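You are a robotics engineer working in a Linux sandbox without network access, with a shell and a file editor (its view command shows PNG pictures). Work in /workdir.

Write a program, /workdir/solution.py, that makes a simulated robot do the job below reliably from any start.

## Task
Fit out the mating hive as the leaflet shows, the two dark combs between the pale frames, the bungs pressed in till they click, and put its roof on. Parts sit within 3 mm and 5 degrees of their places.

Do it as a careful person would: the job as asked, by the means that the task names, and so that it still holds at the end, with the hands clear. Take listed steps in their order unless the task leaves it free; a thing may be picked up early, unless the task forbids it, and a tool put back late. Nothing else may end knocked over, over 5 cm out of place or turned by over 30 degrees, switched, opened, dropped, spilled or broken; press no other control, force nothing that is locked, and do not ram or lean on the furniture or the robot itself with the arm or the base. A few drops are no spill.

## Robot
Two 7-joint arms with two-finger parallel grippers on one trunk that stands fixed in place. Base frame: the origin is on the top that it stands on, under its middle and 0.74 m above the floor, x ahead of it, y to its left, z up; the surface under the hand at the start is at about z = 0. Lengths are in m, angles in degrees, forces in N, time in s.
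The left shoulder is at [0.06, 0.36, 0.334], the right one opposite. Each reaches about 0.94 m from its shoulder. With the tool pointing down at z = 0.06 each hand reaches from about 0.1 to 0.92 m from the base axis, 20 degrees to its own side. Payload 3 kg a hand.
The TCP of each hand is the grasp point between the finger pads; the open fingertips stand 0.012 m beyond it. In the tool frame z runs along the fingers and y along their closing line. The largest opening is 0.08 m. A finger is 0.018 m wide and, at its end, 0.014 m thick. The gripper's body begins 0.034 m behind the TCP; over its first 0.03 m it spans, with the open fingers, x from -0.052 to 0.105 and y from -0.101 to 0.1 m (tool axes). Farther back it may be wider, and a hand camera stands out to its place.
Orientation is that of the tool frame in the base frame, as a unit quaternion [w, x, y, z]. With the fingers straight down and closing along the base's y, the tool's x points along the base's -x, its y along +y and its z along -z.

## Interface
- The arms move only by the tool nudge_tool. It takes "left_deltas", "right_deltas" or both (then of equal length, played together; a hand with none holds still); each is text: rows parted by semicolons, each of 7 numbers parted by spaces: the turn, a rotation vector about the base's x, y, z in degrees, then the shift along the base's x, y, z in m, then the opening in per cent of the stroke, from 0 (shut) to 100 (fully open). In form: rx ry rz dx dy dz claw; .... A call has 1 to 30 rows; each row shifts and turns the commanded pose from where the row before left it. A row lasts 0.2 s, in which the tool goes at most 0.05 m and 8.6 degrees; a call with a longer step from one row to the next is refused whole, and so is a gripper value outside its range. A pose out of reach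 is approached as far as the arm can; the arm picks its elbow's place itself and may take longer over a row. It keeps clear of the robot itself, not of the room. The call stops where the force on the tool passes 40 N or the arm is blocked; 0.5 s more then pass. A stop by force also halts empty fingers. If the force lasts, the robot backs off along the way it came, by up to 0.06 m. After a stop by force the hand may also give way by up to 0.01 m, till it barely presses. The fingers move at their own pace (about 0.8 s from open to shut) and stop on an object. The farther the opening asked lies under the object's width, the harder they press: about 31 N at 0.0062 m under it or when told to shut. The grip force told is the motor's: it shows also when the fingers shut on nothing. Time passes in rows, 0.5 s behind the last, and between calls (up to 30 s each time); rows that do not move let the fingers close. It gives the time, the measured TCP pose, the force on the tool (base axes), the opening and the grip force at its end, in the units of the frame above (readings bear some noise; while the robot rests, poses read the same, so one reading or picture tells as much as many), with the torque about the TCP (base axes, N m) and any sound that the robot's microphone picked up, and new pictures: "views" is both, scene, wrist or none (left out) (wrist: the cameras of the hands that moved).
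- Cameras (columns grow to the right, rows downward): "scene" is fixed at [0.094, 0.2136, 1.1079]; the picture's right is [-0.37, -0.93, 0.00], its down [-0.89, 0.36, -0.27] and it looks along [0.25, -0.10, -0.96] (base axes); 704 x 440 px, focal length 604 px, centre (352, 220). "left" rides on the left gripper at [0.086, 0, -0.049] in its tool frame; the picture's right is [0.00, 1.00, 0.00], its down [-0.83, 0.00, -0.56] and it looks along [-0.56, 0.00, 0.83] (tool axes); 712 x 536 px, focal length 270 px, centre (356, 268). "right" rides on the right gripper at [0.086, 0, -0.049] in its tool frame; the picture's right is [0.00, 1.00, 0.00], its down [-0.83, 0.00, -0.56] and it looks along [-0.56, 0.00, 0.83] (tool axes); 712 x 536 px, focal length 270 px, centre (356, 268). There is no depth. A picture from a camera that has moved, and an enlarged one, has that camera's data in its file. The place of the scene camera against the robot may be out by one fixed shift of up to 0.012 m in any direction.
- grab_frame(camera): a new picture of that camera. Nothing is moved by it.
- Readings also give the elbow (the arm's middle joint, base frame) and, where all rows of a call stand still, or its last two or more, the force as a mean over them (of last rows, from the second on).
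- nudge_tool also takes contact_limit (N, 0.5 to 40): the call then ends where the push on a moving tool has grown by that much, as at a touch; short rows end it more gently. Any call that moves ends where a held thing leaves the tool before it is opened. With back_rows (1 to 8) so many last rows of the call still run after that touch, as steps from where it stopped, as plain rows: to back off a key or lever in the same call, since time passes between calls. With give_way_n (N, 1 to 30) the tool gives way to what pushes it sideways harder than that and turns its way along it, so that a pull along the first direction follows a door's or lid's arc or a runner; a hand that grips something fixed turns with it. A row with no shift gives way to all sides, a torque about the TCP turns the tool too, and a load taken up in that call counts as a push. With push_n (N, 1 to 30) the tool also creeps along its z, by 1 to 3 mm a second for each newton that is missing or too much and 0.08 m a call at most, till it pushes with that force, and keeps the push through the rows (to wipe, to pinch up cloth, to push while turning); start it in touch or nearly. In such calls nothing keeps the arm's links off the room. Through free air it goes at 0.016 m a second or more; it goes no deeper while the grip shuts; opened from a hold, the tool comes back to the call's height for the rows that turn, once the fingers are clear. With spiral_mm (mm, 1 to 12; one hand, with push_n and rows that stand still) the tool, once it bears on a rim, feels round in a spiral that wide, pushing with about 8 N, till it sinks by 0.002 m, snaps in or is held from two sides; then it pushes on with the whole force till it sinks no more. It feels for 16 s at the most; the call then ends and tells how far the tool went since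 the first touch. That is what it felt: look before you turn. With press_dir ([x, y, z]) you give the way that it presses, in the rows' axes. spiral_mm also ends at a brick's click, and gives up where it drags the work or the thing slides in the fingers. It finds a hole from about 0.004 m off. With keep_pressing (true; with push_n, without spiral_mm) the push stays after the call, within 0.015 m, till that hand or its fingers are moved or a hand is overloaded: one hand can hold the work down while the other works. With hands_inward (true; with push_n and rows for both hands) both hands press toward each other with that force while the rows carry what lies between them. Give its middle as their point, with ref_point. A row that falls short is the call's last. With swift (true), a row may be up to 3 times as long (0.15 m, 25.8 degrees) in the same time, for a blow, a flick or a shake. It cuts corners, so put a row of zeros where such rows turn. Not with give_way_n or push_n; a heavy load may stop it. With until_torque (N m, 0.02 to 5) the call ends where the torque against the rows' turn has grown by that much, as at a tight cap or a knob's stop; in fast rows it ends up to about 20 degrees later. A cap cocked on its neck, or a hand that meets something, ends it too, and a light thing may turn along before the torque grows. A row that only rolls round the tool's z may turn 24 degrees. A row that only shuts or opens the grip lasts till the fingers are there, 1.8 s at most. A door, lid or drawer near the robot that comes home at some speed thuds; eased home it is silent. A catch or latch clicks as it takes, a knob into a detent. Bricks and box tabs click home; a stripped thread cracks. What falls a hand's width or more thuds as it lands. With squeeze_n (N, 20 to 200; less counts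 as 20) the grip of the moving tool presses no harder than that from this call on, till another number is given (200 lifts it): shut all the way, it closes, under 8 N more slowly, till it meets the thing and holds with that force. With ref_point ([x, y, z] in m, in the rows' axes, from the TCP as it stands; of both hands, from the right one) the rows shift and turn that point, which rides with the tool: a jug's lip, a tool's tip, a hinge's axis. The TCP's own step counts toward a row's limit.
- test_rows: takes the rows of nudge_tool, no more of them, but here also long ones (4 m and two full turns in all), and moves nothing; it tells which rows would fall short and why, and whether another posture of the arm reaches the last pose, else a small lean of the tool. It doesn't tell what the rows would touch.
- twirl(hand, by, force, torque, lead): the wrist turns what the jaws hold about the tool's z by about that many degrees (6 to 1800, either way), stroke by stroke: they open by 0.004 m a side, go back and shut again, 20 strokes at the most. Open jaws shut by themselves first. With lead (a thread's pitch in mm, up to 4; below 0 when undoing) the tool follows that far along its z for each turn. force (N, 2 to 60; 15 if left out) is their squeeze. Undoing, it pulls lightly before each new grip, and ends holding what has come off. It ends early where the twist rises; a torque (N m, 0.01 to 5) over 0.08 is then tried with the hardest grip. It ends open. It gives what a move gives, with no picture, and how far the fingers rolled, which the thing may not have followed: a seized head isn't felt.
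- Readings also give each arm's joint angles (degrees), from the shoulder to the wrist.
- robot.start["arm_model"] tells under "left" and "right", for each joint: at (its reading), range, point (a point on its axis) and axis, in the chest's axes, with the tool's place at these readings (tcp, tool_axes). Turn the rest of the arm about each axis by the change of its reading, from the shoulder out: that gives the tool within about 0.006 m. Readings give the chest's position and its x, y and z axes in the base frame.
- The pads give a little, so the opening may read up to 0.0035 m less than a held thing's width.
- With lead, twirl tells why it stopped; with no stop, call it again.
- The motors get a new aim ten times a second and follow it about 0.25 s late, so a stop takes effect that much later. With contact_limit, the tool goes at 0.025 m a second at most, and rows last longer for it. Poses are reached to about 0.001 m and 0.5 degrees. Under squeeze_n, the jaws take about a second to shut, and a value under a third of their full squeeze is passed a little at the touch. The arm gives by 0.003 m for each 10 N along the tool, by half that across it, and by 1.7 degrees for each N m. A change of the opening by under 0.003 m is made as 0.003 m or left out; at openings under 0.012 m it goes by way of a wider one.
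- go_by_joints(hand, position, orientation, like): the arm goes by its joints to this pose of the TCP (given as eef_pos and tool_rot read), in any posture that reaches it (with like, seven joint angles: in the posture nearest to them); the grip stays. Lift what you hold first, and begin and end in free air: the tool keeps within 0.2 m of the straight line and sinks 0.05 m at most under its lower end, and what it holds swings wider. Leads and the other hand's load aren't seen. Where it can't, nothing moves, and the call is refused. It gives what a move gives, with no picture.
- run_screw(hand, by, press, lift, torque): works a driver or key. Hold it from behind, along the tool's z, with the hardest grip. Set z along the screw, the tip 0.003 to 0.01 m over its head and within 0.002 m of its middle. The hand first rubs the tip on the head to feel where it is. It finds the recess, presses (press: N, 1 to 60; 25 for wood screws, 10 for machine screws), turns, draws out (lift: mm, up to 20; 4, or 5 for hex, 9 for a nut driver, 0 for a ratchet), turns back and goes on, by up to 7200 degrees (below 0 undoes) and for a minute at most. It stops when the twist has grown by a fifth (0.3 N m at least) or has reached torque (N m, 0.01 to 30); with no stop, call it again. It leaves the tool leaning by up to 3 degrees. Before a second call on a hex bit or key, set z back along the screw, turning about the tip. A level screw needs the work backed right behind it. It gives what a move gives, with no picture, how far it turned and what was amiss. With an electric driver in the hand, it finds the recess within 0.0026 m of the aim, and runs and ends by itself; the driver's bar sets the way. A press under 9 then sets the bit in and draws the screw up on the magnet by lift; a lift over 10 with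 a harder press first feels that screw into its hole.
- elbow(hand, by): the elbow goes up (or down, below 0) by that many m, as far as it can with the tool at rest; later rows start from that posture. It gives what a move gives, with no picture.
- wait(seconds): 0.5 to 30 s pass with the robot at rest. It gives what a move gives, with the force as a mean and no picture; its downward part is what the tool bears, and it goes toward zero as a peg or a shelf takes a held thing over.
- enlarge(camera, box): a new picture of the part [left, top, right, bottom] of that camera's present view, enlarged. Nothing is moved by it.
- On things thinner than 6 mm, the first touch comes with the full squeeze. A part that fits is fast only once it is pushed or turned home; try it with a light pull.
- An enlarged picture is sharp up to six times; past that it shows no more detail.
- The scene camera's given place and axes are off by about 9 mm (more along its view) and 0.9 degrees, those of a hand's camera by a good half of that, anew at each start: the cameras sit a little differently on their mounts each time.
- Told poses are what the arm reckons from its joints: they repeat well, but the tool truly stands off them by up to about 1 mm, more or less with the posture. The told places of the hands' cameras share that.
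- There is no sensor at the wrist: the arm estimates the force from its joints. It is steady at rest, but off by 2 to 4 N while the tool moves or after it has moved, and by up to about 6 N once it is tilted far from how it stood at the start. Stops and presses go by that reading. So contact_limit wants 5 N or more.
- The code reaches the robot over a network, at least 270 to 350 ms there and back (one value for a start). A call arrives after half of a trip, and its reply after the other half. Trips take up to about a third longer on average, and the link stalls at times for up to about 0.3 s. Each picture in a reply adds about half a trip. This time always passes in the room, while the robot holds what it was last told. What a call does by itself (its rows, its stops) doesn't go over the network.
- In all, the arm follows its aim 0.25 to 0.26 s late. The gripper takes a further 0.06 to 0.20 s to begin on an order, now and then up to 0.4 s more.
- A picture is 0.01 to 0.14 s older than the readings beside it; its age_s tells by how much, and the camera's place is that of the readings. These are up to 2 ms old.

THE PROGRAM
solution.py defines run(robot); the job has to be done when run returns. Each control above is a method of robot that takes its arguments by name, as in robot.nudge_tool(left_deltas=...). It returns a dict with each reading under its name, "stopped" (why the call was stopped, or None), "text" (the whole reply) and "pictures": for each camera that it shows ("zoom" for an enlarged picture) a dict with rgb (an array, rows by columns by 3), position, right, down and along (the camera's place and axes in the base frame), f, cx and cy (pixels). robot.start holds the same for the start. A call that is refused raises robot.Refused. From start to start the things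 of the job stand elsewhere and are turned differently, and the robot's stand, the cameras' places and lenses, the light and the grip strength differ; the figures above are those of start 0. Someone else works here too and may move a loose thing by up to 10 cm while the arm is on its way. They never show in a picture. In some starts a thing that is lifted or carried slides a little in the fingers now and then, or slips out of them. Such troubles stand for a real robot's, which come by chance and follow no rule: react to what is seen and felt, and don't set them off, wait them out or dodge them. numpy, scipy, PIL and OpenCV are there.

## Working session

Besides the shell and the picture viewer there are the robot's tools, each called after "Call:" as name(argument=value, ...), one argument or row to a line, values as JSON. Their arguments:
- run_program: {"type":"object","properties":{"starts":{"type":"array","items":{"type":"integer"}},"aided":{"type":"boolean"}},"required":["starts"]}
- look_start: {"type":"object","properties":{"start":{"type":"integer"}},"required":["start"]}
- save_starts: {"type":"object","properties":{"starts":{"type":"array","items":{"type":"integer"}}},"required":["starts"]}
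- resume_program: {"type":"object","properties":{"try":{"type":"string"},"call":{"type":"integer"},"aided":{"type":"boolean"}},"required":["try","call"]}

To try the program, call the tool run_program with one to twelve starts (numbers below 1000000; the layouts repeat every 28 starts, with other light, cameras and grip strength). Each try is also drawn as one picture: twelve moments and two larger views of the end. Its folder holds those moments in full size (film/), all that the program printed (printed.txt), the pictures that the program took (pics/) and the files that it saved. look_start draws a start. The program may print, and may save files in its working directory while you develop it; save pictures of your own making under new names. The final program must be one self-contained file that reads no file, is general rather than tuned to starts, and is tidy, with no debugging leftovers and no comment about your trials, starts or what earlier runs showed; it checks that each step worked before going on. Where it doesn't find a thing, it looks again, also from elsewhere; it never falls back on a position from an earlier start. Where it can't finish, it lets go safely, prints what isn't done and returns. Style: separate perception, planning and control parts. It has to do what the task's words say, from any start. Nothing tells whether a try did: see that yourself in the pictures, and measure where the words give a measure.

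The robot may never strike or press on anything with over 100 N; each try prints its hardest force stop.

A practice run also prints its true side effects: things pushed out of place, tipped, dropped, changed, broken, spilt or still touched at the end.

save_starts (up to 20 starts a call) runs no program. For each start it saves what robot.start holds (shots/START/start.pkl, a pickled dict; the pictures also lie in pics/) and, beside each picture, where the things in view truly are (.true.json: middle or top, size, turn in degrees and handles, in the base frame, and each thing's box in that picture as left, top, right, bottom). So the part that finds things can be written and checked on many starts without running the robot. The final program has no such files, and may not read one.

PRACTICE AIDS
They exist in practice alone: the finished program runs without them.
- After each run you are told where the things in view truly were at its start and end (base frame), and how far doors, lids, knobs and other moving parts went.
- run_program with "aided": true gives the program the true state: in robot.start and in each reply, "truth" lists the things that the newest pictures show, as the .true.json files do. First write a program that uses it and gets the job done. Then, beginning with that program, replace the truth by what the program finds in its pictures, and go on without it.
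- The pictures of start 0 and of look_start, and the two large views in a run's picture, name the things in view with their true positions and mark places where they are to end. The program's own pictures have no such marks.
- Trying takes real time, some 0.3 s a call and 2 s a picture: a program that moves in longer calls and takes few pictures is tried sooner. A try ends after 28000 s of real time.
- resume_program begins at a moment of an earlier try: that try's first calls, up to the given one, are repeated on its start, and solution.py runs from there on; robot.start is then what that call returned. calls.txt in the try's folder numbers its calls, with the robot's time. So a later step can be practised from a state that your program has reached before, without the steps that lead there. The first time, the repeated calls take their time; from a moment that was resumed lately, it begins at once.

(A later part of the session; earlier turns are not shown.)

```bash
cd /workdir; sed -n 128,186p src/b_things.py; cat src/c_vision.py
```

```text
        chosen = np.concatenate([random.choice(np.nonzero(group)[0], 24 if self.material in materials[group] else 10)
                                 for group in groups])
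        mark = np.argmin(np.linalg.norm(np.cross(points - self.middle - np.array(focus) * MM, up), axis=1) + ~top)
        return Resting(pose, points[chosen], normals[chosen], materials[chosen], points[mark], materials[mark])

    def finish(self, rests=(np.eye(4),), sides=False, focus=(0, 0, 0)):
        """Rests are the ways in which it can lie; with sides, its walls show better than its top."""
        self.edges, self.surround = columns(self.edges), self._surround()
        self.rests = [self._resting(pose, sides, focus) for pose in rests]
        return self

    def resting(self, pose):
        return max(self.rests, key=lambda rest: rest.pose[2, :3] @ pose[2, :3])

    def is_at_rest(self, pose):
        """Whether a pose is one of those in which it lies at the start."""
        difference = self.resting(pose).pose[2] - pose[2]
        return np.linalg.norm(difference[:3]) < 0.04 and abs(difference[3]) < 3 * MM

    def half_turns(self, pose):
        """The poses that fill the same outline as this one but differ from it."""
        axes = "xyz" if self.symmetry == 1 else "x"
        return [pose @ shift(*self.middle) @ turn(axis, 180) @ shift(*-self.middle) for axis in axes]

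    def right_way_up(self, pose):
        """The excluder is the same either way up."""
        return self.half_turns(pose)[0] if self is EXCLUDER and pose[2, 2] < -0.3 else pose

    @cached_property
    def skin(self):
        *faces, areas = columns(self.faces)
        chosen = np.searchsorted(np.cumsum(areas), spread(0, areas.sum(), areas.sum() / 240))
        points, normals, materials = (column[chosen] for column in faces)
        exposure = [~self.screens.hide(self.middle + 0.35 * unit(np.array(direction)), points + MM * normals)
                    for direction in itertools.product(range(-3, 4), repeat=3)]
        return Skin(points, normals, materials, np.reshape(exposure, (7, 7, 7, -1)))


HIVE_RIM = 137
GROOVE = -42
NOTCHES = (-16, 20, 56, 92)
HOLES = (-75, 75)
IN_RACK = [shift(z=8 * MM)]


def hive_shape():
    blocks = walls("yellow", 82, 127, 6, 0, HIVE_RIM) + [("yellow", -76, 76, -121, 121, 0, 12)]
    blocks += both_sides("liner", -68, 68, 113, 121, 12, 125, axis=1)
    blocks += both_sides("liner", 68, 76, -121, GROOVE - 3.5, 12, 125, axis=0)
    blocks += both_sides("liner", 68, 76, GROOVE + 3.5, 121, 12, 114, axis=0)
    starts = [GROOVE + 3.5] + [y + 11 for y in NOTCHES]
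    for start, end in zip(starts, [y - 11 for y in NOTCHES] + [121]):
        blocks += both_sides("liner", 68, 76, start, end, 114, 125, axis=0)
    blocks += [("yellow", -117, -82, -50, 50, 6, 12)]
    blocks += both_sides("metal", -87, -82, 30.5, 38, 12, 70.5, axis=1)
    blocks += both_sides("metal", -90, -87, 23, 38, 12, 70.5, axis=1)
    return Shape(blocks, step=6, symmetry=1).finish(sides=True)


# =====================================================================================
# Perception
# =====================================================================================

# Mean and spread of each material's colour: log red / green, log blue / green and log
# brightness, all taken against the table's colour. Shiny materials have a second tone where they mirror the room.
COLOURS = {
    "table": ((0.0, 0.0, -0.15), (0.03, 0.035, 0.4)),
    "yellow": ((0.42, -0.85, -0.25), (0.06, 0.2, 0.35)),
    "liner": ((0.38, -0.25, -0.3), (0.07, 0.17, 0.4)),
    "pale": ((0.26, -0.05, 0.1), (0.04, 0.07, 0.45)),
    "pine": ((0.33, -0.06, 0.15), (0.03, 0.04, 0.25)),
    "cork": ((0.39, -0.19, -0.2), (0.045, 0.055, 0.35)),
    "brown": ((0.45, -0.22, -0.8), (0.08, 0.15, 0.45)),
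    "comb": ((0.6, -0.85, -0.6), (0.06, 0.25, 0.4), (0.53, -0.38, -0.4), (0.04, 0.12, 0.2)),
    "wax": ((0.24, -0.36, 0.15), (0.03, 0.12, 0.4), (0.33, -0.55, -0.5), (0.06, 0.2, 0.4)),
    "red": ((0.85, 0.0, -0.3), (0.14, 0.06, 0.45)),
    "blue": ((-0.22, 0.55, -0.4), (0.15, 0.11, 0.45)),
    "white": ((0.145, 0.14, 0.2), (0.028, 0.035, 0.45)),
    "metal": ((0.14, 0.17, 0.1), (0.03, 0.045, 0.45), (0.24, 0.0, -0.3), (0.045, 0.085, 0.2)),
    "paper": ((0.17, 0.14, 0.35), (0.028, 0.035, 0.3)),
}


def sample(image, pixels):
    """Bilinear values at pixel places of any array shape."""
    flat = pixels.reshape(-1, 2).astype(np.float32)
    rows = np.resize(flat, (len(flat) // 1024 + 1, 1024, 2))
    values = cv2.remap(image, rows, None, cv2.INTER_LINEAR, borderMode=cv2.BORDER_REPLICATE)
    return values.reshape((-1,) + image.shape[2:])[:len(flat)].reshape(pixels.shape[:-1] + image.shape[2:])


def log_colours(rgb):
    logs = np.log(rgb + 4.0)
    return np.stack([logs[..., 0] - logs[..., 1], logs[..., 2] - logs[..., 1], np.log(rgb.mean(-1) + 4.0)], axis=-1)


def camera_pose(picture):
    pose = shift(*picture["position"])
    axes = np.stack([picture["right"], picture["down"], picture["along"]], axis=1)
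    pose[:3, :3] = Rotation.from_matrix(axes).as_matrix()
    return pose


class Camera:
    """What is learnt about one hand's camera: its offset on the mount and its colour cast."""

    def __init__(self):
        self.offset = np.zeros(6)
        self.table_colour = None


class View:
    """One picture with its camera's place."""

    def __init__(self, picture, camera, screens):
        self.camera, self.screens = camera, screens
        self.image = cv2.GaussianBlur(picture["rgb"].astype(np.float32), (0, 0), 0.7)
        self.size = np.array(self.image.shape[1::-1])
        self.focal = picture["f"]
        self.centre = np.array([picture["cx"], picture["cy"]]) - 0.5
        self.told = camera_pose(picture)
        colours = log_colours(self.image)
        self.colours = (colours - self._table_colour(colours[::4, ::4].reshape(-1, 3))).astype(np.float16)
        self.maps = {}

    def _table_colour(self, colours):
        if self.camera.table_colour is None:
            red, blue = colours[:, 0], colours[:, 1]
            greenness = -(red + blue) * (np.abs(red - blue) < 0.35) * (red < 0.05)
            self.camera.table_colour = np.median(colours[greenness >= np.percentile(greenness, 80)], axis=0)
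        table = colours[np.linalg.norm((colours - self.camera.table_colour)[:, :2], axis=1) < 0.06]
        if len(table) > 0.08 * len(colours):
            self.camera.table_colour = np.median(table, axis=0)
        return self.camera.table_colour

    @property
    def pose(self):
        return self.told @ from_twist(self.camera.offset)

    @property
    def eye(self):
        return self.pose[:3, 3]

    def project(self, points, pose=None):
        local = apply(inverse(self.pose if pose is None else pose), points)
        return local[..., :2] / np.maximum(local[..., 2:], 1e-3) * self.focal + self.centre

    def within(self, pixels, margin=3):
        return ((pixels > margin) & (pixels < self.size - 1 - margin)).all(-1)

    def cast(self, screens):
        """Maps, of every third pixel, of the range to the screens or the robot and of the box that is met."""
        grid = np.stack(np.meshgrid(*(np.arange(0, size, 3) for size in self.size)), axis=-1)
        rays = unit(np.dstack([(grid - self.centre) / self.focal, np.ones(grid.shape[:2])]) @ self.pose[:3, :3].T)
        maps = Boxes.join([screens, self.screens]).cast(self.eye, rays.reshape(-1, 3))
        return [values.reshape(grid.shape[:2]) for values in maps]

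    def cells(self, pixels):
        """The indices of pixels in such maps."""
        index = np.rint(np.clip(pixels, 0, self.size - 3) / 3).astype(int)
        return index[..., 1], index[..., 0]

    def lead(self, points, pixels, ranges):
        """How far points lie before what a map of ranges shows; below 0 they are hidden."""
        lead = ranges[self.cells(pixels)] - np.linalg.norm(points - self.eye, axis=-1)
        return np.where(self.within(pixels), lead, -1.0)

    def likeness(self, material):
        """A map from 0 to 255 of how well each pixel suits a material."""
        if material not in self.maps:
            tones = np.array(COLOURS[material], np.float32).reshape(-1, 2, 3)
            squares = np.min([(((self.colours - mean) / deviation) ** 2).sum(-1) for mean, deviation in tones], axis=0)
            self.maps[material] = np.rint(255 / (1 + (squares / 7) ** 3)).astype(np.uint8)
        return self.maps[material]

    def suits(self, pixels, materials):
        """The likeness, from 0 to 1, at pixels; the first axis runs along the materials."""
        result = np.zeros(pixels.shape[:-1], np.float32)
        for material in set(materials):
            result[materials == material] = sample(self.likeness(material), pixels[materials == material])
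        return result / 255


@dataclass
class Traces:
    """A model's visible edge points in one view, and the picture's edge strength across each."""
    view: View
    points: np.ndarray
    pixels: np.ndarray
    normals: np.ndarray
    slopes: np.ndarray
    strength: np.ndarray
    gradient: np.ndarray
    reach: int

    STEP = 0.5

    def peaks(self, expected, window):
        """For each point the offset of the best edge near the expected offset, and its strength."""
        offsets = np.arange(-self.reach, self.reach + 1) * self.STEP
        g = self.gradient
        summit = np.zeros(g.shape, bool)
        summit[:, 1:-1] = (g[:, 1:-1] > g[:, :-2]) & (g[:, 1:-1] >= g[:, 2:])
        merit = summit * self.strength * np.exp(-0.5 * ((offsets - expected[:, None]) / window) ** 2)
        rows, best = np.arange(len(g)), np.clip(merit.argmax(1), 1, g.shape[1] - 2)
        before, here, after = g[rows, best - 1], g[rows, best], g[rows, best + 1]
        refined = np.clip(0.5 * (before - after) / np.minimum(before - 2 * here + after, -1e-6), -1, 1)
        return offsets[best] + refined * self.STEP, (summit * self.strength)[rows, best]


def trace(view, shape, pose, screens, reach):
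    """Read the picture across the shape's visible edges, reach m to either side."""
    points, tangents, one, two, materials, creases = shape.edges
    rotation, eye = pose[:3, :3], view.eye
    world, one, two = apply(pose, points), one @ rotation.T, two @ rotation.T
    sight = unit(eye - world)
    facing = np.stack([(one * sight).sum(1), (two * sight).sum(1)], axis=1)
    outline = (facing > 0).sum(1) == 1
    keep = np.where(creases, facing.max(1) > 0.03, outline) & view.within(view.project(world))
    keep &= np.abs((tangents @ rotation.T * sight).sum(1)) < 0.985
    blockers = Boxes.join([shape.screens.at(pose), view.screens, screens])
    keep[keep] = ~blockers.hide(eye, (world + (one + two) * 0.3 * MM + sight * 1.5 * MM)[keep])
    if keep.sum() < 6:
        return None
    world, outward = world[keep], (one + two)[keep]
    pixels = view.project(world)
    along = unit(view.project(world + tangents[keep] @ rotation.T * 1e-4) - pixels)
    normals = along[:, ::-1] * [-1, 1]
    flat = np.abs((one * two).sum(1))[keep] > 0.999
    outward = np.where(flat[:, None], unit(two - one)[keep], outward)
    normals *= np.sign(((view.project(world + outward * 1e-4) - pixels) * normals).sum(1, keepdims=True) + 1e-12)
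    slopes = np.stack([((view.project(world + 1e-4 * d) - pixels) * normals).sum(1) / 1e-4 for d in np.eye(3)], axis=1)
    count = int(np.clip(reach * np.median(np.linalg.norm(slopes, axis=1)), 4, 70) / Traces.STEP)
    across = pixels[:, None] + np.arange(-count - 2, count + 3)[:, None] * Traces.STEP * normals[:, None]
    profile = np.mean([sample(view.image, across + side * along[:, None]) for side in (-2.0, 0.0, 2.0)], axis=0)
    gradient = np.linalg.norm(profile[:, 4:] - profile[:, :-4], axis=2)
    inside = view.suits(across[:, 2:-2] - 2.0 * normals[:, None], materials[keep])
    strength = gradient ** 2 / (gradient ** 2 + 14.0 ** 2) * (0.5 + 0.5 * inside) * view.within(across[:, 2:-2], 1)
    return Traces(view, points[keep], pixels, normals, slopes, strength, gradient, count)


@dataclass
class Fit:
    pose: np.ndarray
    support: float = 0.0
    count: int = 0
    matches: list = field(default_factory=list)
    detail: float = 0.0  # the patches of picture in which an edge is explained, less twice those in which one is missed
    colour: float = 0.0

    @property
    def quality(self):
        return self.support * self.colour * self.count / (self.count + 8)

    @property
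    def clear(self):
        return self.count >= 20 and self.support > 0.55

    @property
    def sure(self):
        return self.support > 0.65 and self.quality > 0.33

    @property
    def sharp(self):
        """Whether the edges alone settle it, whatever colour a shiny face mirrors."""
        return self.support > 0.8 and self.count >= 30

    @property
    def evidence(self):
        """Of rival poses for one shape, the one that explains more edges is the better."""
        return (self.support - 0.5) * self.count

    def rank(self):
        return self.sure, self.evidence * self.colour


def search_twist(traces, jacobians, sigma):
    """The twist within about two sigma that lays the model's edges on the strongest picture edges."""
    random = np.random.default_rng(0)
    best, width = np.zeros(6), 1.0
    for _ in range(5):
        trials = best + width * sigma * random.standard_normal((500, 6))
        trials[0] = best
        scores = -0.01 * ((trials / sigma) ** 2).sum(1) * sum(len(j) for j in jacobians) / 6
        for t, jacobian in zip(traces, jacobians):
            blur = max(0.5, 0.15 * width * np.median(np.linalg.norm(jacobian * sigma, axis=1)) / t.STEP)
            strength = cv2.GaussianBlur(t.strength, (2 * int(3 * blur) + 1, 1), blur)
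            index = np.clip(np.rint(trials @ jacobian.T / t.STEP).astype(int) + t.reach, 0, 2 * t.reach)
            scores += strength[np.arange(len(strength)), index].sum(1)
        best, width = trials[scores.argmax()], width * 0.5
    return best


def fit_edges(shape, pose, views, screens, frame, sigma, search=True):
    """Refine a pose. It may shift along and turn about the axes of frame by sigma (mm and degrees)."""
    sigma = np.maximum(np.r_[np.array(sigma[:3]) * MM, np.radians(sigma[3:])], 1e-6)
    radius = np.linalg.norm(apply(pose, shape.boxes.corners()) - frame[:3, 3], axis=1).max()
    reach = 2.5 * (sigma[:3].max() + 0.6 * radius * sigma[3:].max())
    total, result = np.zeros(6), Fit(pose)
    for stage in range(0 if search else 1, 3):
        moved = frame @ from_twist(total) @ inverse(frame) @ pose
        traces = [t for t in (trace(v, shape, moved, screens, 3 * MM if stage else reach) for v in views) if t]
        if not traces:
            return Fit(moved)
        levers = [apply(moved, t.points) - apply(frame, total[:3]) for t in traces]
        jacobians = [np.hstack([t.slopes @ frame[:3, :3], np.cross(lever, t.slopes) @ frame[:3, :3]])
                     for t, lever in zip(traces, levers)]
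        twist = np.zeros(6) if stage else search_twist(traces, jacobians, sigma)
        jacobian = np.vstack(jacobians)
        for window in (2.5, 1.5, 1.0):
            peaks = [t.peaks(j @ twist, window) for t, j in zip(traces, jacobians)]
            offsets, strength = (np.concatenate(column) for column in zip(*peaks))
            for _ in range(3):
                weight = strength / (1 + ((offsets - jacobian @ twist) / (0.6 * window)) ** 2) ** 2 / 2.0
                information = jacobian.T @ (jacobian * weight[:, None]) + np.diag(sigma ** -2.0)
                twist = np.linalg.solve(information, jacobian.T @ (weight * offsets) - total / sigma ** 2)
        total = total + twist
        found = (np.abs(offsets - jacobian @ twist) < 1.3) * np.minimum(strength / 0.35, 1)
        matches = [(t.view, t.points, t.pixels + offset[:, None] * t.normals, t.normals, power)
                   for t, (offset, power) in zip(traces, peaks)]
        patches = np.vstack([np.c_[np.rint(match[2] / 5), np.full(len(match[2]), i)] for i, match in enumerate(matches)])
        detail = len(np.unique(patches[found > 0.5], axis=0)) - 2 * len(np.unique(patches[found <= 0.5], axis=0))
        result = Fit(frame @ from_twist(total) @ inverse(frame) @ pose, found.mean(), len(found), matches, detail)
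    return result


def upright_frame(shape, pose):
    return shift(*apply(pose, shape.middle))


def adjust(fits, hive_pose):
    """The camera's offset and the hive's pose on the table that explain the edges matched in several views."""
    scales = np.r_[[5 * MM] * 3, [0.01] * 3, 0.05, 0.05, 0.7 * MM, 0.1, np.tile([0.5 * MM] * 3 + [0.0015] * 3, len(fits))]

    def unpack(values):
        values = values * scales
        pose = shift(*hive_pose[:2, 3]) @ from_twist(np.r_[values[6:9], 0, 0, values[9]])
        return values[:6], pose @ turn("z", heading(hive_pose[:, 0])), values[10:].reshape(-1, 6)

    def residuals(values):
        offset, pose, arm_errors = unpack(values)
        rows = [values]
        for fit, arm_error in zip(fits, arm_errors):
            for view, points, pixels, normals, strength in fit.matches:
                inliers = np.abs(((view.project(apply(fit.pose, points)) - pixels) * normals).sum(1)) < 1.0
                seen = view.project(apply(pose, points), view.told @ from_twist(arm_error) @ from_twist(offset))
                rows.append(((seen - pixels) * normals).sum(1) * inliers * np.sqrt(strength))
        return np.concatenate(rows)

    return unpack(least_squares(residuals, np.zeros(len(scales)), method="lm").x)[:2]


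def calibrate(camera, views, hive_pose):
    """Find a camera's offset on its mount, and the hive's pose, from several views of the hive."""
    hive_pose = shift(*hive_pose[:2, 3]) @ turn("z", heading(hive_pose[:, 0]))
    for heights, sigma in (((-9, 0, 9), (7, 7, 4, 0.6, 0.6, 1)), ((-4, 0, 4), (4, 4, 3, 0.4, 0.4, 0.6)),
                           ((0,), (1.5, 1.5, 1.5, 0.3, 0.3, 0.3))):
        firsts = [raised(hive_pose, height * MM) for height in heights]
        fits = [max((fit_edges(HIVE, pose, [view], Boxes.of([]), upright_frame(HIVE, pose), sigma) for pose in firsts),
                    key=lambda fit: fit.support) for view in views]
        least = max(0.45, sorted(fit.support for fit in fits)[-3:][0] - 0.12)
        fits = [fit for fit in fits if fit.support > least]
        if len(fits) < 3:
            raise Trouble("the hive's edges are not clear enough to align the camera")
        camera.offset, hive_pose = adjust(fits, hive_pose)
    return hive_pose
```

```bash
cd /workdir; cat src/d_detect.py src/e_arm.py
```

```text
class Search:
    """Looks for one shape in some views, by its colours first and then by its edges."""

    def __init__(self, shape, views, screens):
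        self.shape, self.views, self.screens = shape, views, screens
        self.ranges = [view.cast(screens)[0] for view in views]

    def colour_scores(self, poses):
        """For each pose, how well the shape's colours are there and its main colour is not all round it."""
        rest, (around, one, two) = self.shape.resting(poses[0]), self.shape.surround
        kinds = np.r_[rest.materials, [""] * len(around)]
        materials = np.where(kinds == "", self.shape.material, kinds)
        rotations, places = poses[:, :3, :3], poses[:, None, :3, 3]
        world = np.vstack([rest.points, around]) @ rotations.transpose(0, 2, 1) + places
        sums, counts = np.zeros((2,) + world.shape[:2])
        for view, ranges in zip(self.views, self.ranges):
            eyes, pixels = (view.eye - places) @ rotations, view.project(world)
            facing = (unit(eyes - rest.points) * rest.normals).sum(2) > 0.15
            outline = (((eyes - around) * one).sum(2) > 0) != (((eyes - around) * two).sum(2) > 0)
            likeness, lead = view.suits(pixels.transpose(1, 0, 2), materials).T, view.lead(world, pixels, ranges)
            explained = lead < np.where(kinds == "", 1.0, 0.02)
            weights = np.hstack([facing, outline]) * (lead > 0) * (1 - likeness * explained)
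            sums += weights * np.abs(likeness - (kinds == ""))
            counts += weights
        means = {kind: (sums[:, kinds == kind].sum(1) + 1.5) / (counts[:, kinds == kind].sum(1) + 4.0)
                 for kind in set(kinds)}
        return means.pop("") * np.mean(list(means.values()), axis=0)

    def _seeds(self, rest, low, high, step):
        """Poses on a grid, wherever there is room and the views show the colour of the shape's middle."""
        mark = apply(rest.pose, rest.mark)
        spots = np.dstack(np.meshgrid(*(np.arange(a, b, step) for a, b in zip(low, high)), mark[2]))
        votes, voters = np.zeros((2,) + spots.shape[:2])
        for view, ranges in zip(self.views, self.ranges):
            pixels = view.project(spots)
            seen = view.lead(spots, pixels, ranges) > 0.02
            votes += seen * cv2.dilate(sample(view.likeness(rest.mark_material), pixels) * seen, np.ones((3, 3))) / 255
            voters += seen
        spots = spots[votes > 0.5 * np.maximum(voters, 1)]
        spots = spots[~self.screens.hide(np.array([0, 0, 100.0]), spots * [1, 1, 0] + [0, 0, 0.03])]
        turns = [turn("z", yaw) @ shift(*-mark) @ rest.pose for yaw in range(0, 360 // self.shape.symmetry, 15)]
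        poses = np.tile(turns, (len(spots), 1, 1))
        poses[:, :3, 3] += np.repeat(spots, len(turns), axis=0)
        return poses

    def _climb(self, pose, step):
        """The pose near a seed whose colours suit best, and its score."""
        random, middle = np.random.default_rng(0), apply(pose, self.shape.middle)
        for width in (1.0, 0.6, 0.3):
            twists = width * random.standard_normal((50, 3)) * (step, step, np.radians(7))
            twists[0] = 0
            moves = np.tile(np.eye(4), (len(twists), 1, 1))
            moves[:, :3, :3], moves[:, :2, 3] = about("z", twists[:, 2]), twists[:, :2]
            poses = shift(*middle) @ moves @ shift(*-middle) @ pose
            scores = self.colour_scores(poses)
            pose = poses[scores.argmax()]
        return pose, scores.max()

    def _peaks(self, poses, scores, count):
        """The best of some poses that lie well apart from each other and not inside another thing."""
        ends = np.array(self.shape.extent) @ poses[:, :3, :3].transpose(0, 2, 1) + poses[:, None, :3, 3]
        radius = max(0.02, 0.15 * np.linalg.norm(np.ptp(self.shape.extent, axis=0)))
        left, peaks = np.array(scores), []
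        while len(peaks) < count and left.max() > max(0.2, 0.6 * scores[peaks].max(initial=0)):
            index = left.argmax()
            free = self.shape.bulk.at(poses[index]).clearance(self.screens) > -15 * MM
            left[np.linalg.norm(ends - ends[index], axis=2).max(1) < (radius if free else radius / 2)] = 0
            peaks += [index] * int(free)
        return peaks

    def settle(self, pose, sigma):
        """Fit the edges from a pose and rate the result by edges and colours."""
        fit = fit_edges(self.shape, pose, self.views, self.screens, upright_frame(self.shape, pose), sigma)
        if self.screens.distance(apply(fit.pose, [self.shape.middle]))[0] > 0:
            fit.colour = self.colour_scores(fit.pose[None])[0]
        return fit

    def best(self, low, high, sigma):
        """The best fit of the shape, lying as it can, with its middle in a rectangle of the table."""
        step = np.clip(np.median(np.ptp(self.shape.extent, axis=0)) / 12, 7 * MM, 20 * MM)
        leads, best = [], Fit(np.eye(4))
        for seeds in filter(len, (self._seeds(rest, low, high, step) for rest in self.shape.rests)):
            scores = np.concatenate([self.colour_scores(seeds[i:i + 1000]) for i in range(0, len(seeds), 1000)])
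            leads += [self._climb(seeds[index], step) for index in self._peaks(seeds, scores, 8)]
        for index in self._peaks(*columns(leads), 6) if leads else ():
            pose, score = leads[index]
            for wider in (1, 2.5) if score > 0.7 * best.colour * best.sure else ():
                fit = self.settle(pose, np.array(sigma) * [wider, wider, 1, 1, 1, wider])
                best = max(best, fit, key=Fit.rank)
                if fit.support > 0.8 or best.support > 0.8:
                    break
        return best


class FreeSearch:
    """Looks for a shape that may lie in any way, where its colours show and the known things don't explain them."""

    FLIPS = Rotation.create_group("O").as_matrix()

    def __init__(self, thing, views, scene):
        self.shape, self.views, self.screens = thing.shape, views, scene.screens([thing])
        self.random, self.solids = np.random.default_rng(0), scene.solids([thing])
        self.size = np.linalg.norm(np.ptp(self.shape.extent, axis=0))
        self.edges = KDTree(np.vstack([apply(other.pose, other.shape.edges[0]) for other in scene.known([thing])]))
        materials, self.kinds = np.unique(self.shape.skin.materials, return_inverse=True)
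        (boxes, paints), self.ranges, self.gains = scene.paint([thing]), [], []
        for view in views:
            ranges, met = view.cast(Boxes.join([boxes, scene.leaflet.boxes]) if scene.leaflet.pose is not None else boxes)
            likeness = {name: cv2.blur(view.likeness(name), (3, 3))[::3, ::3] / 255 for name in {*materials, *paints}}
            explained = np.where((met < 0) | (met >= len(paints)), 1.0, 0.3)
            for name in set(paints):
                painted = np.isin(met, np.nonzero(np.array(paints) == name)).astype(np.uint8)
                explained = np.maximum(explained, cv2.dilate(painted, np.ones((3, 3))) * likeness[name])
            self.ranges.append(ranges)
            self.gains.append(np.dstack([likeness[name] - explained for name in materials]))

    def _tally(self, poses):
        """For each pose, the share of the views that it fills, and how much better than before it explains that."""
        skin, rotations, places = self.shape.skin, poses[:, :3, :3], poses[:, None, :3, 3]
        world = skin.points @ rotations.transpose(0, 2, 1) + places
        filled, gained = 1e-9, -0.3 * len(self.views) * np.clip(-world[..., 2] / 0.01, 0, 1).sum(1)
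        for view, ranges, gains in zip(self.views, self.ranges, self.gains):
            eyes, pixels = ((view.eye - places) @ rotations)[:, 0] - self.shape.middle, view.project(world)
            weights = np.maximum(unit(eyes) @ skin.normals.T, 0) * skin.exposed(unit(eyes))
            weights *= (view.lead(world, pixels, ranges) > -3 * MM) * 0.12 / np.maximum((eyes ** 2).sum(1), 0.08)[:, None]
            filled, gained = filled + weights.sum(1), gained + (weights * gains[(*view.cells(pixels), self.kinds)]).sum(1)
        return filled, gained

    def scores(self, poses):
        return self._tally(poses)[1]

    def _placed(self, rotations, points, pivots):
        """The poses that put pivots of the shape at points."""
        poses = np.tile(np.eye(4), (len(rotations), 1, 1))
        poses[:, :3, :3], poses[:, :3, 3] = rotations, points - (rotations @ pivots[..., None])[..., 0]
        return poses

    def _seeds(self, low, high, count=5000):
        """Poses of any turn through the points at which most views show something new in the shape's colours."""
        spots = np.stack(np.meshgrid(*(np.arange(a, b, 0.009) for a, b in zip((*low, 0.005), (*high, 0.2)))), axis=-1)
        spots, votes, voters = spots.reshape(-1, 3), 0.0, 1.0
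        for view, ranges, gains in zip(self.views, self.ranges, self.gains):
            pixels = view.project(spots)
            seen = view.lead(spots, pixels, ranges) > 0
            votes, voters = votes + seen * gains.max(2)[view.cells(pixels)], voters + seen
        spots = spots[np.argsort(-votes / voters)[:int(10 + 0.3 * (self.size / 0.009) ** 2)]]
        pivots = (self.random.choice(self.shape.skin.points, count) + self.shape.middle) / 2
        rotations = Rotation.from_quat(self.random.standard_normal((count, 4))).as_matrix()
        return self._placed(rotations, self.random.choice(spots, count), pivots)

    def _best_of(self, poses, count):
        scores = np.concatenate([self.scores(poses[i:i + 1000]) for i in range(0, len(poses), 1000)])
        return poses[np.argsort(-scores)[:count]]

    def _climb(self, poses, widths, brood=24):
        """Each pose moved on by random steps, of so many degrees and as far at its ends, that raise its score."""
        for width in np.radians(widths):
            steps = width * self.random.standard_normal((2, len(poses), brood, 3)) * (np.arange(brood) > 0)[:, None]
            turns, shifts = (steps * self.random.uniform(0.2, 1, (2, len(poses), brood, 1))).reshape(2, -1, 3)
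            parents = np.repeat(poses, brood, axis=0)
            middles = parents[:, :3] @ np.r_[self.shape.middle, 1] + shifts * (0.25 * self.size + 0.005)
            young = self._placed(Rotation.from_rotvec(turns).as_matrix() @ parents[:, :3, :3], middles, self.shape.middle)
            poses = young[self.scores(young).reshape(-1, brood).argmax(1) + brood * np.arange(len(poses))]
        return poses

    def settle(self, pose, sigma):
        fit = fit_edges(self.shape, pose, self.views, self.screens, upright_frame(self.shape, pose), sigma)
        filled, gained = self._tally(fit.pose[None])
        fit.colour = gained[0] / filled[0]
        return fit

    def _laid(self, pose):
        """A pose tipped onto each of the shape's six sides, on the table."""
        tips = [Rotation.align_vectors(Z, up)[0].as_matrix() for up in np.vstack([pose[:3, :3].T, -pose[:3, :3].T])]
        poses = self._placed(tips @ pose[:3, :3], apply(pose, self.shape.middle), self.shape.middle)
        return [raised(laid, -self.shape.screens.at(laid).corners()[:, 2].min()) for laid in poses]

    def _stands_alone(self, pose):
        """Whether the shape neither reaches into a known thing nor borrows most of its edges from one."""
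        borrowed = self.edges.query(apply(pose, self.shape.edges[0]))[0] < 4.5 * MM
        return borrowed.mean() < 0.5 and self.solids.distance(apply(pose, self.shape.skin.points)).min() > -5 * MM

    def best(self, low, high, seats, sigma):
        """The best fit of the shape over a rectangle of the table or in one of its seats, or None."""
        poses = self._climb(self._best_of(self._seeds(low, high), 50), (30, 25, 20, 15))
        poses = self._climb(self._best_of(poses, 12), (20, 15, 10, 7, 5))
        flipped = [self._placed(pose[:3, :3] @ self.FLIPS, apply(pose, self.shape.middle), self.shape.middle)
                   for pose in self._best_of(poses, 2)]
        poses = self._climb(self._best_of(np.vstack([poses, *flipped]), 24), (15, 10, 7, 5, 4, 3, 2))
        poses = self._best_of(poses, 12)
        scores = self.scores(poses)
        fits = [self.settle(pose, sigma) for pose in poses[scores >= min(0.6 * scores[0], scores[0])]]
        for variants in (self._laid, self.shape.half_turns):
            fits += [self.settle(pose, sigma) for pose in variants(max(fits, key=lambda fit: fit.detail).pose)]
        fits = [fit for fit in fits if fit.support > 0.68 and fit.colour > 0.12 and self._stands_alone(fit.pose)]
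        fits += [fit for fit in (self.settle(seat, sigma) for seat in seats) if fit.support > 0.8]
        return max((fit for fit in fits if fit.count >= 40), key=lambda fit: fit.detail, default=None)


def right_way_round(shape, fit, settle):
    """A fit, or that of the shape turned by a half turn if this explains clearly more of the picture."""
    rivals = [rival for rival in map(settle, shape.half_turns(fit.pose)) if rival.support > 0.75]
    return max([fit, *rivals], key=lambda f: (f.support - 1 / 3) * f.count * (1.06 if f is fit else 1))


class Watch:
    """Keeps the scene in step with what the pictures show."""

    # How far a pose may be off, in mm along and degrees about x, y and z.
    LYING = (3, 3, 1, 0.3, 0.3, 2)
    STANDING = (3, 3, 3, 1.5, 1.5, 2)
    STEADY = (1.5, 1.5, 1, 0.15, 0.15, 0.3)
    NUDGED = ((6, 6, 1, 0.15, 0.15, 3), (12, 12, 1, 0.15, 0.15, 4))
    HELD = ((2, 0.5, 2, 0.6, 3, 0.6), (8, 0.7, 8, 1, 12, 1), (14, 1.5, 14, 3, 16, 3))
    LOOSE = ((4, 4, 4, 3, 3, 3), (8, 8, 8, 8, 8, 8))

    def __init__(self, scene):
        self.scene = scene

    def _search(self, thing, views):
        riders = self.scene.fitted if thing is self.scene.hive else []
        return Search(thing.shape, views, self.scene.screens([thing, *riders]))

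    def first_sight_of_hive(self, views):
        """Find the hive before the cameras are aligned, when each view has to stand alone."""
        fits = [self._search(self.scene.hive, [view]).best((0.15, -0.6), (0.7, 0.6), (6, 6, 3, 0.5, 0.5, 3))
                for view in views]
        best = max(fits, key=lambda fit: fit.quality)
        if best.clear and best.quality > 0.2:
            self.scene.hive.pose, self.scene.centre = best.pose, best.pose[:3, 3] * [1, 1, 0]

    def find(self, thing, views, near=None):
        """Search for a thing all over the table, or near a point. Its pose is None if it isn't seen."""
        scene = self.scene
        low, high = scene.work_area() if near is None else (near[:2] - 0.22, near[:2] + 0.22)
        fit = self._search(thing, views).best(low, high, self.LYING)
        pose = fit.pose if fit.sure else None
        if thing.lost_at is not None and thing in scene.parts and len(views) > 1:
            seats = [scene.hive.pose @ twin.seat for twin in scene.twins(thing)]
            fallen = FreeSearch(thing, views, scene).best(low, high, seats, self.LOOSE[0])
            if fallen and (pose is None or fit.detail < 0.85 * fallen.detail):
                pose = fallen.pose
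        scene.set_pose(thing, pose)

    def _settle(self, search, thing):
        lying = thing.shape.is_at_rest(thing.pose) and thing.pose[2, 3] < 5 * MM
        return search.settle(thing.pose, self.LYING if lying else self.STANDING)

    def follow(self, thing, view):
        """Measure a thing anew, searching round its place if it may have left. Returns whether it is seen."""
        search, middle = self._search(thing, [view]), thing.middle[:2]
        fit = self._settle(search, thing)
        if not thing.shape.is_at_rest(thing.pose):
            fit = right_way_round(thing.shape, fit, lambda pose: search.settle(pose, self.STANDING))
        seen = fit.sharp or fit.sure or fit.support > 0.7 and fit.count >= 60
        if not fit.sharp:
            rival = search.best(middle - 0.14, middle + 0.14, self.LYING)
            if rival.sure and (not seen or rival.support > fit.support + 0.1):
                fit, seen = rival, True
        self.scene.set_pose(thing, fit.pose if seen else None)
        return seen

    def notice_changes(self, views, skip=()):
        """Search anew for the things that are in plain view but not at their places. Returns those."""
        gone = []
        for thing in self.scene.known([*skip, *self.scene.fitted]):
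            found_again = thing.lost_at is not None and np.linalg.norm(thing.middle - thing.lost_at) < 5 * MM
            fit = self._settle(self._search(thing, views), thing)
            if fit.count > 0.15 * len(thing.shape.edges[0]) and max(fit.support, fit.colour) < 0.45 and not found_again:
                gone.append(thing)
        for thing in gone:
            thing.lose()
        for thing in gone:
            self.find(thing, views, thing.lost_at)
        return gone

    def steady_pose(self, thing, view, screens):
        """The pose of a thing that should stand still as this view shows it, or as known if it is hidden; or None."""
        screens, frame = Boxes.join([screens, self.scene.screens([thing])]), upright_frame(thing.shape, thing.pose)
        fit = fit_edges(thing.shape, thing.pose, [view], screens, frame, self.STEADY)
        if fit.count < 20:
            return thing.pose
        for sigma in self.NUDGED:
            if fit.support < 0.75:
                nudged = fit_edges(thing.shape, thing.pose, [view], screens, frame, sigma)
                fit = nudged if nudged.sharp and nudged.count >= 60 else fit
        if thing is self.scene.hive and fit.sharp and fit.count >= 100 and not close(fit.pose, thing.pose, 3 * MM, 1):
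            self.scene.set_pose(thing, fit.pose)
        return fit.pose if fit.clear else None

    def free_pose(self, shape, guesses, view, frame, sigmas, skip=()):
        """The pose of a thing in a hand or in the hive, tried from some guesses with growing freedom, or None."""
        best, screens = Fit(guesses[0]), self.scene.screens(skip)
        for sigma in sigmas:
            fit = max((fit_edges(shape, guess, [view], screens, frame, sigma) for guess in guesses),
                      key=lambda fit: fit.support)
            best = fit if fit.support > best.support + 0.08 else best
            if best.support > 0.8:
                break
        return best.pose if best.clear else None

    def offered_pose(self, thing, guess, view):
        """The pose of a thing that the other hand holds out, or None. One that fell may be the other way round."""
        def settle(pose, sigma=self.LOOSE[0]):
            return fit_edges(thing.shape, pose, [view], self.scene.screens(), upright_frame(thing.shape, pose), sigma)

        fit = settle(guess, (2, 2, 2, 1, 1, 1))
        fit = fit if fit.support > 0.8 else max(fit, settle(guess), key=lambda f: f.support)
        fit = fit if thing.lost_at is None else right_way_round(thing.shape, fit, settle)
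        return fit.pose if fit.clear else None


# =====================================================================================
# Planning
# =====================================================================================

class Arm:
    """The kinematics of one arm. Joint angles are given as the robot reads them."""

    UPPER = np.array([0.0825, 0, 0.316])
    FORE = np.array([-0.0825, 0, 0.384])
    WRIST = np.array([-0.088, 0, 0.207])
    RADII = np.array([0.1, 0.083, 0.062, 0.062, 0.062, 0.062, 0.06, 0.06, 0.062, 0.062, 0.058, 0.058, 0.055,
                      0.06, 0.06, 0.052])
    TRUNK = slice(0, 8)
    LIMB = slice(6, None)
    STRAIN_LIMIT = 7.0
    ROLLS = np.radians(np.arange(-207.0, 118.0, 2.0))

    def __init__(self, model, chest):
        self.shoulder = np.array(model["point"][0]) + chest
        self.limits = np.array(model["range"])
        mirror = np.sign(model["axis"][0][2])
        self.signs = np.array([mirror, 1, mirror, 1, mirror, 1, mirror])

    def links(self, joints):
        """The orientations of the seven links, for one posture or many."""
        angles = np.radians(np.asarray(joints) * self.signs)
        return list(itertools.accumulate((about(axis, angles[..., i]) for i, axis in enumerate("zyzyzyz")), np.matmul))

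    def tool(self, joints):
        links = self.links(joints)
        pose = np.tile(np.eye(4), np.shape(joints)[:-1] + (1, 1))
        pose[..., :3, 3] = self.shoulder + links[2] @ self.UPPER + links[3] @ self.FORE + links[5] @ self.WRIST
        pose[..., :3, :3] = links[6]
        return pose

    def spheres(self, joints):
        """Centres of the spheres (of RADII) that cover the arm from its foot to its wrist."""
        links = self.links(joints)
        elbow = self.shoulder + links[2] @ self.UPPER
        wrist, shoulder = elbow + links[3] @ self.FORE, self.shoulder + 0 * elbow
        side = self.signs[0] * links[4][..., 1]
        return np.stack([shoulder - [0, 0, 0.3], shoulder - [0, 0, 0.2], shoulder - [0, 0, 0.11],
                         shoulder + 0.07 * links[1][..., 1], shoulder - 0.07 * links[1][..., 1],
                         shoulder + 0.1 * links[1][..., 2], shoulder + 0.19 * links[1][..., 2],
                         shoulder + 0.27 * links[1][..., 2], elbow + 0.055 * links[3][..., 1],
                         elbow - 0.055 * links[3][..., 1], wrist - 0.28 * links[3][..., 2],
                         wrist - 0.19 * links[3][..., 2], wrist - 0.1 * links[3][..., 2] + 0.06 * side, wrist,
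                         wrist + 0.075 * side, wrist + links[5] @ [-0.088, 0, -0.03]], axis=-2)

    def follow(self, joints, poses):
        """The postures that track poses with the least joint motion, as the arm does, from several first postures."""
        path = []
        for pose in poses:
            for _ in range(2):
                links = self.links(joints)
                upper, fore, wrist = links[2] @ self.UPPER, links[3] @ self.FORE, links[5] @ self.WRIST
                levers = np.stack([upper + fore + wrist] * 3 + [fore + wrist, wrist, wrist, 0 * wrist], axis=1)
                axes = np.stack([link[..., 1 if i % 2 else 2] for i, link in enumerate(links)], axis=1)
                jacobian = np.concatenate([np.cross(axes, levers), axes], axis=2) * self.signs[:, None]
                twist = Rotation.from_matrix(pose[:3, :3] @ links[6].transpose(0, 2, 1)).as_rotvec()
                error = np.hstack([pose[:3, 3] - self.shoulder - levers[:, 0], twist])[..., None]
                damped = jacobian.transpose(0, 2, 1) @ jacobian + 1e-5 * np.eye(6)
                joints = joints + np.degrees(jacobian @ np.linalg.solve(damped, error))[..., 0]
            path.append(joints)
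        return np.stack(path, axis=1)

    def postures(self, tool):
        """All postures within the joints' ranges that put the tool at a pose."""
        roll = np.tile(self.ROLLS * self.signs[6], 2)
        hand = tool[:3, :3] @ about("z", -roll)
        back = (self.shoulder - tool[:3, 3]) @ hand + self.WRIST
        upper, fore = np.linalg.norm(self.UPPER), np.linalg.norm(self.FORE)
        straight = np.arctan2(self.UPPER[0], self.UPPER[2]) - np.arctan2(self.FORE[0], self.FORE[2])
        with np.errstate(invalid="ignore", divide="ignore"):
            bend = straight + np.arccos(((back ** 2).sum(1) - upper ** 2 - fore ** 2) / (2 * upper * fore))
            seen = -(about("y", -bend) @ self.UPPER + self.FORE)
            twist = np.arcsin(-back[:, 1] / seen[:, 0])
        twist[len(self.ROLLS):] = np.pi - twist[len(self.ROLLS):]
        nod = np.arctan2(seen[:, 0] * np.cos(twist), seen[:, 2]) - np.arctan2(back[:, 0], back[:, 2])
        top = hand @ about("y", -nod) @ about("z", -twist) @ about("y", -bend)
        lean = np.arccos(np.clip(top[:, 2, 2], -1, 1))
        solutions = [np.stack([np.arctan2(s * top[:, 1, 2], s * top[:, 0, 2]), s * lean,
                               np.arctan2(s * top[:, 2, 1], -s * top[:, 2, 0]), bend, twist, nod, roll], axis=1)
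                     for s in (1, -1)]
        joints = np.degrees(np.vstack(solutions)) * self.signs
        middle = self.limits.mean(1)
        joints = middle + wrap(joints - middle)
        return joints[((joints > self.limits[:, 0]) & (joints < self.limits[:, 1])).all(1)]

    def strain(self, joints):
        """How awkward postures are: near a joint's end, the elbow swung or low, the wrist flipped."""
        room = np.minimum(joints - self.limits[:, 0], self.limits[:, 1] - joints)
        room[..., 3] = np.minimum(2.5 * room[..., 3], 1.5 * (joints[..., 3] - 35))
        links = self.links(joints)
        elbow_height = (links[2] @ self.UPPER)[..., 2]
        return (12 * np.exp(-np.maximum(room, -50) / 8).sum(-1) + 2 * links[3][..., 2, 1] ** 2
                + (joints[..., 2] / 100) ** 2 + (joints[..., 4] / 100) ** 2
                + 30 * np.maximum(0.15 - elbow_height, 0) + np.maximum(20 - joints[..., 5], 0) / 10)

    def easy_postures(self, tool, count=8):
        """The easiest postures for a pose that differ well from each other."""
        joints = self.postures(tool)
        strain = self.strain(joints)
        chosen = []
        for index in np.argsort(strain)[:(strain < self.STRAIN_LIMIT).sum()]:
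            if len(chosen) < count and all(np.abs(joints[index] - other).max() > 15 for other in chosen):
                chosen.append(joints[index])
        return np.array(chosen).reshape(-1, 7)
```

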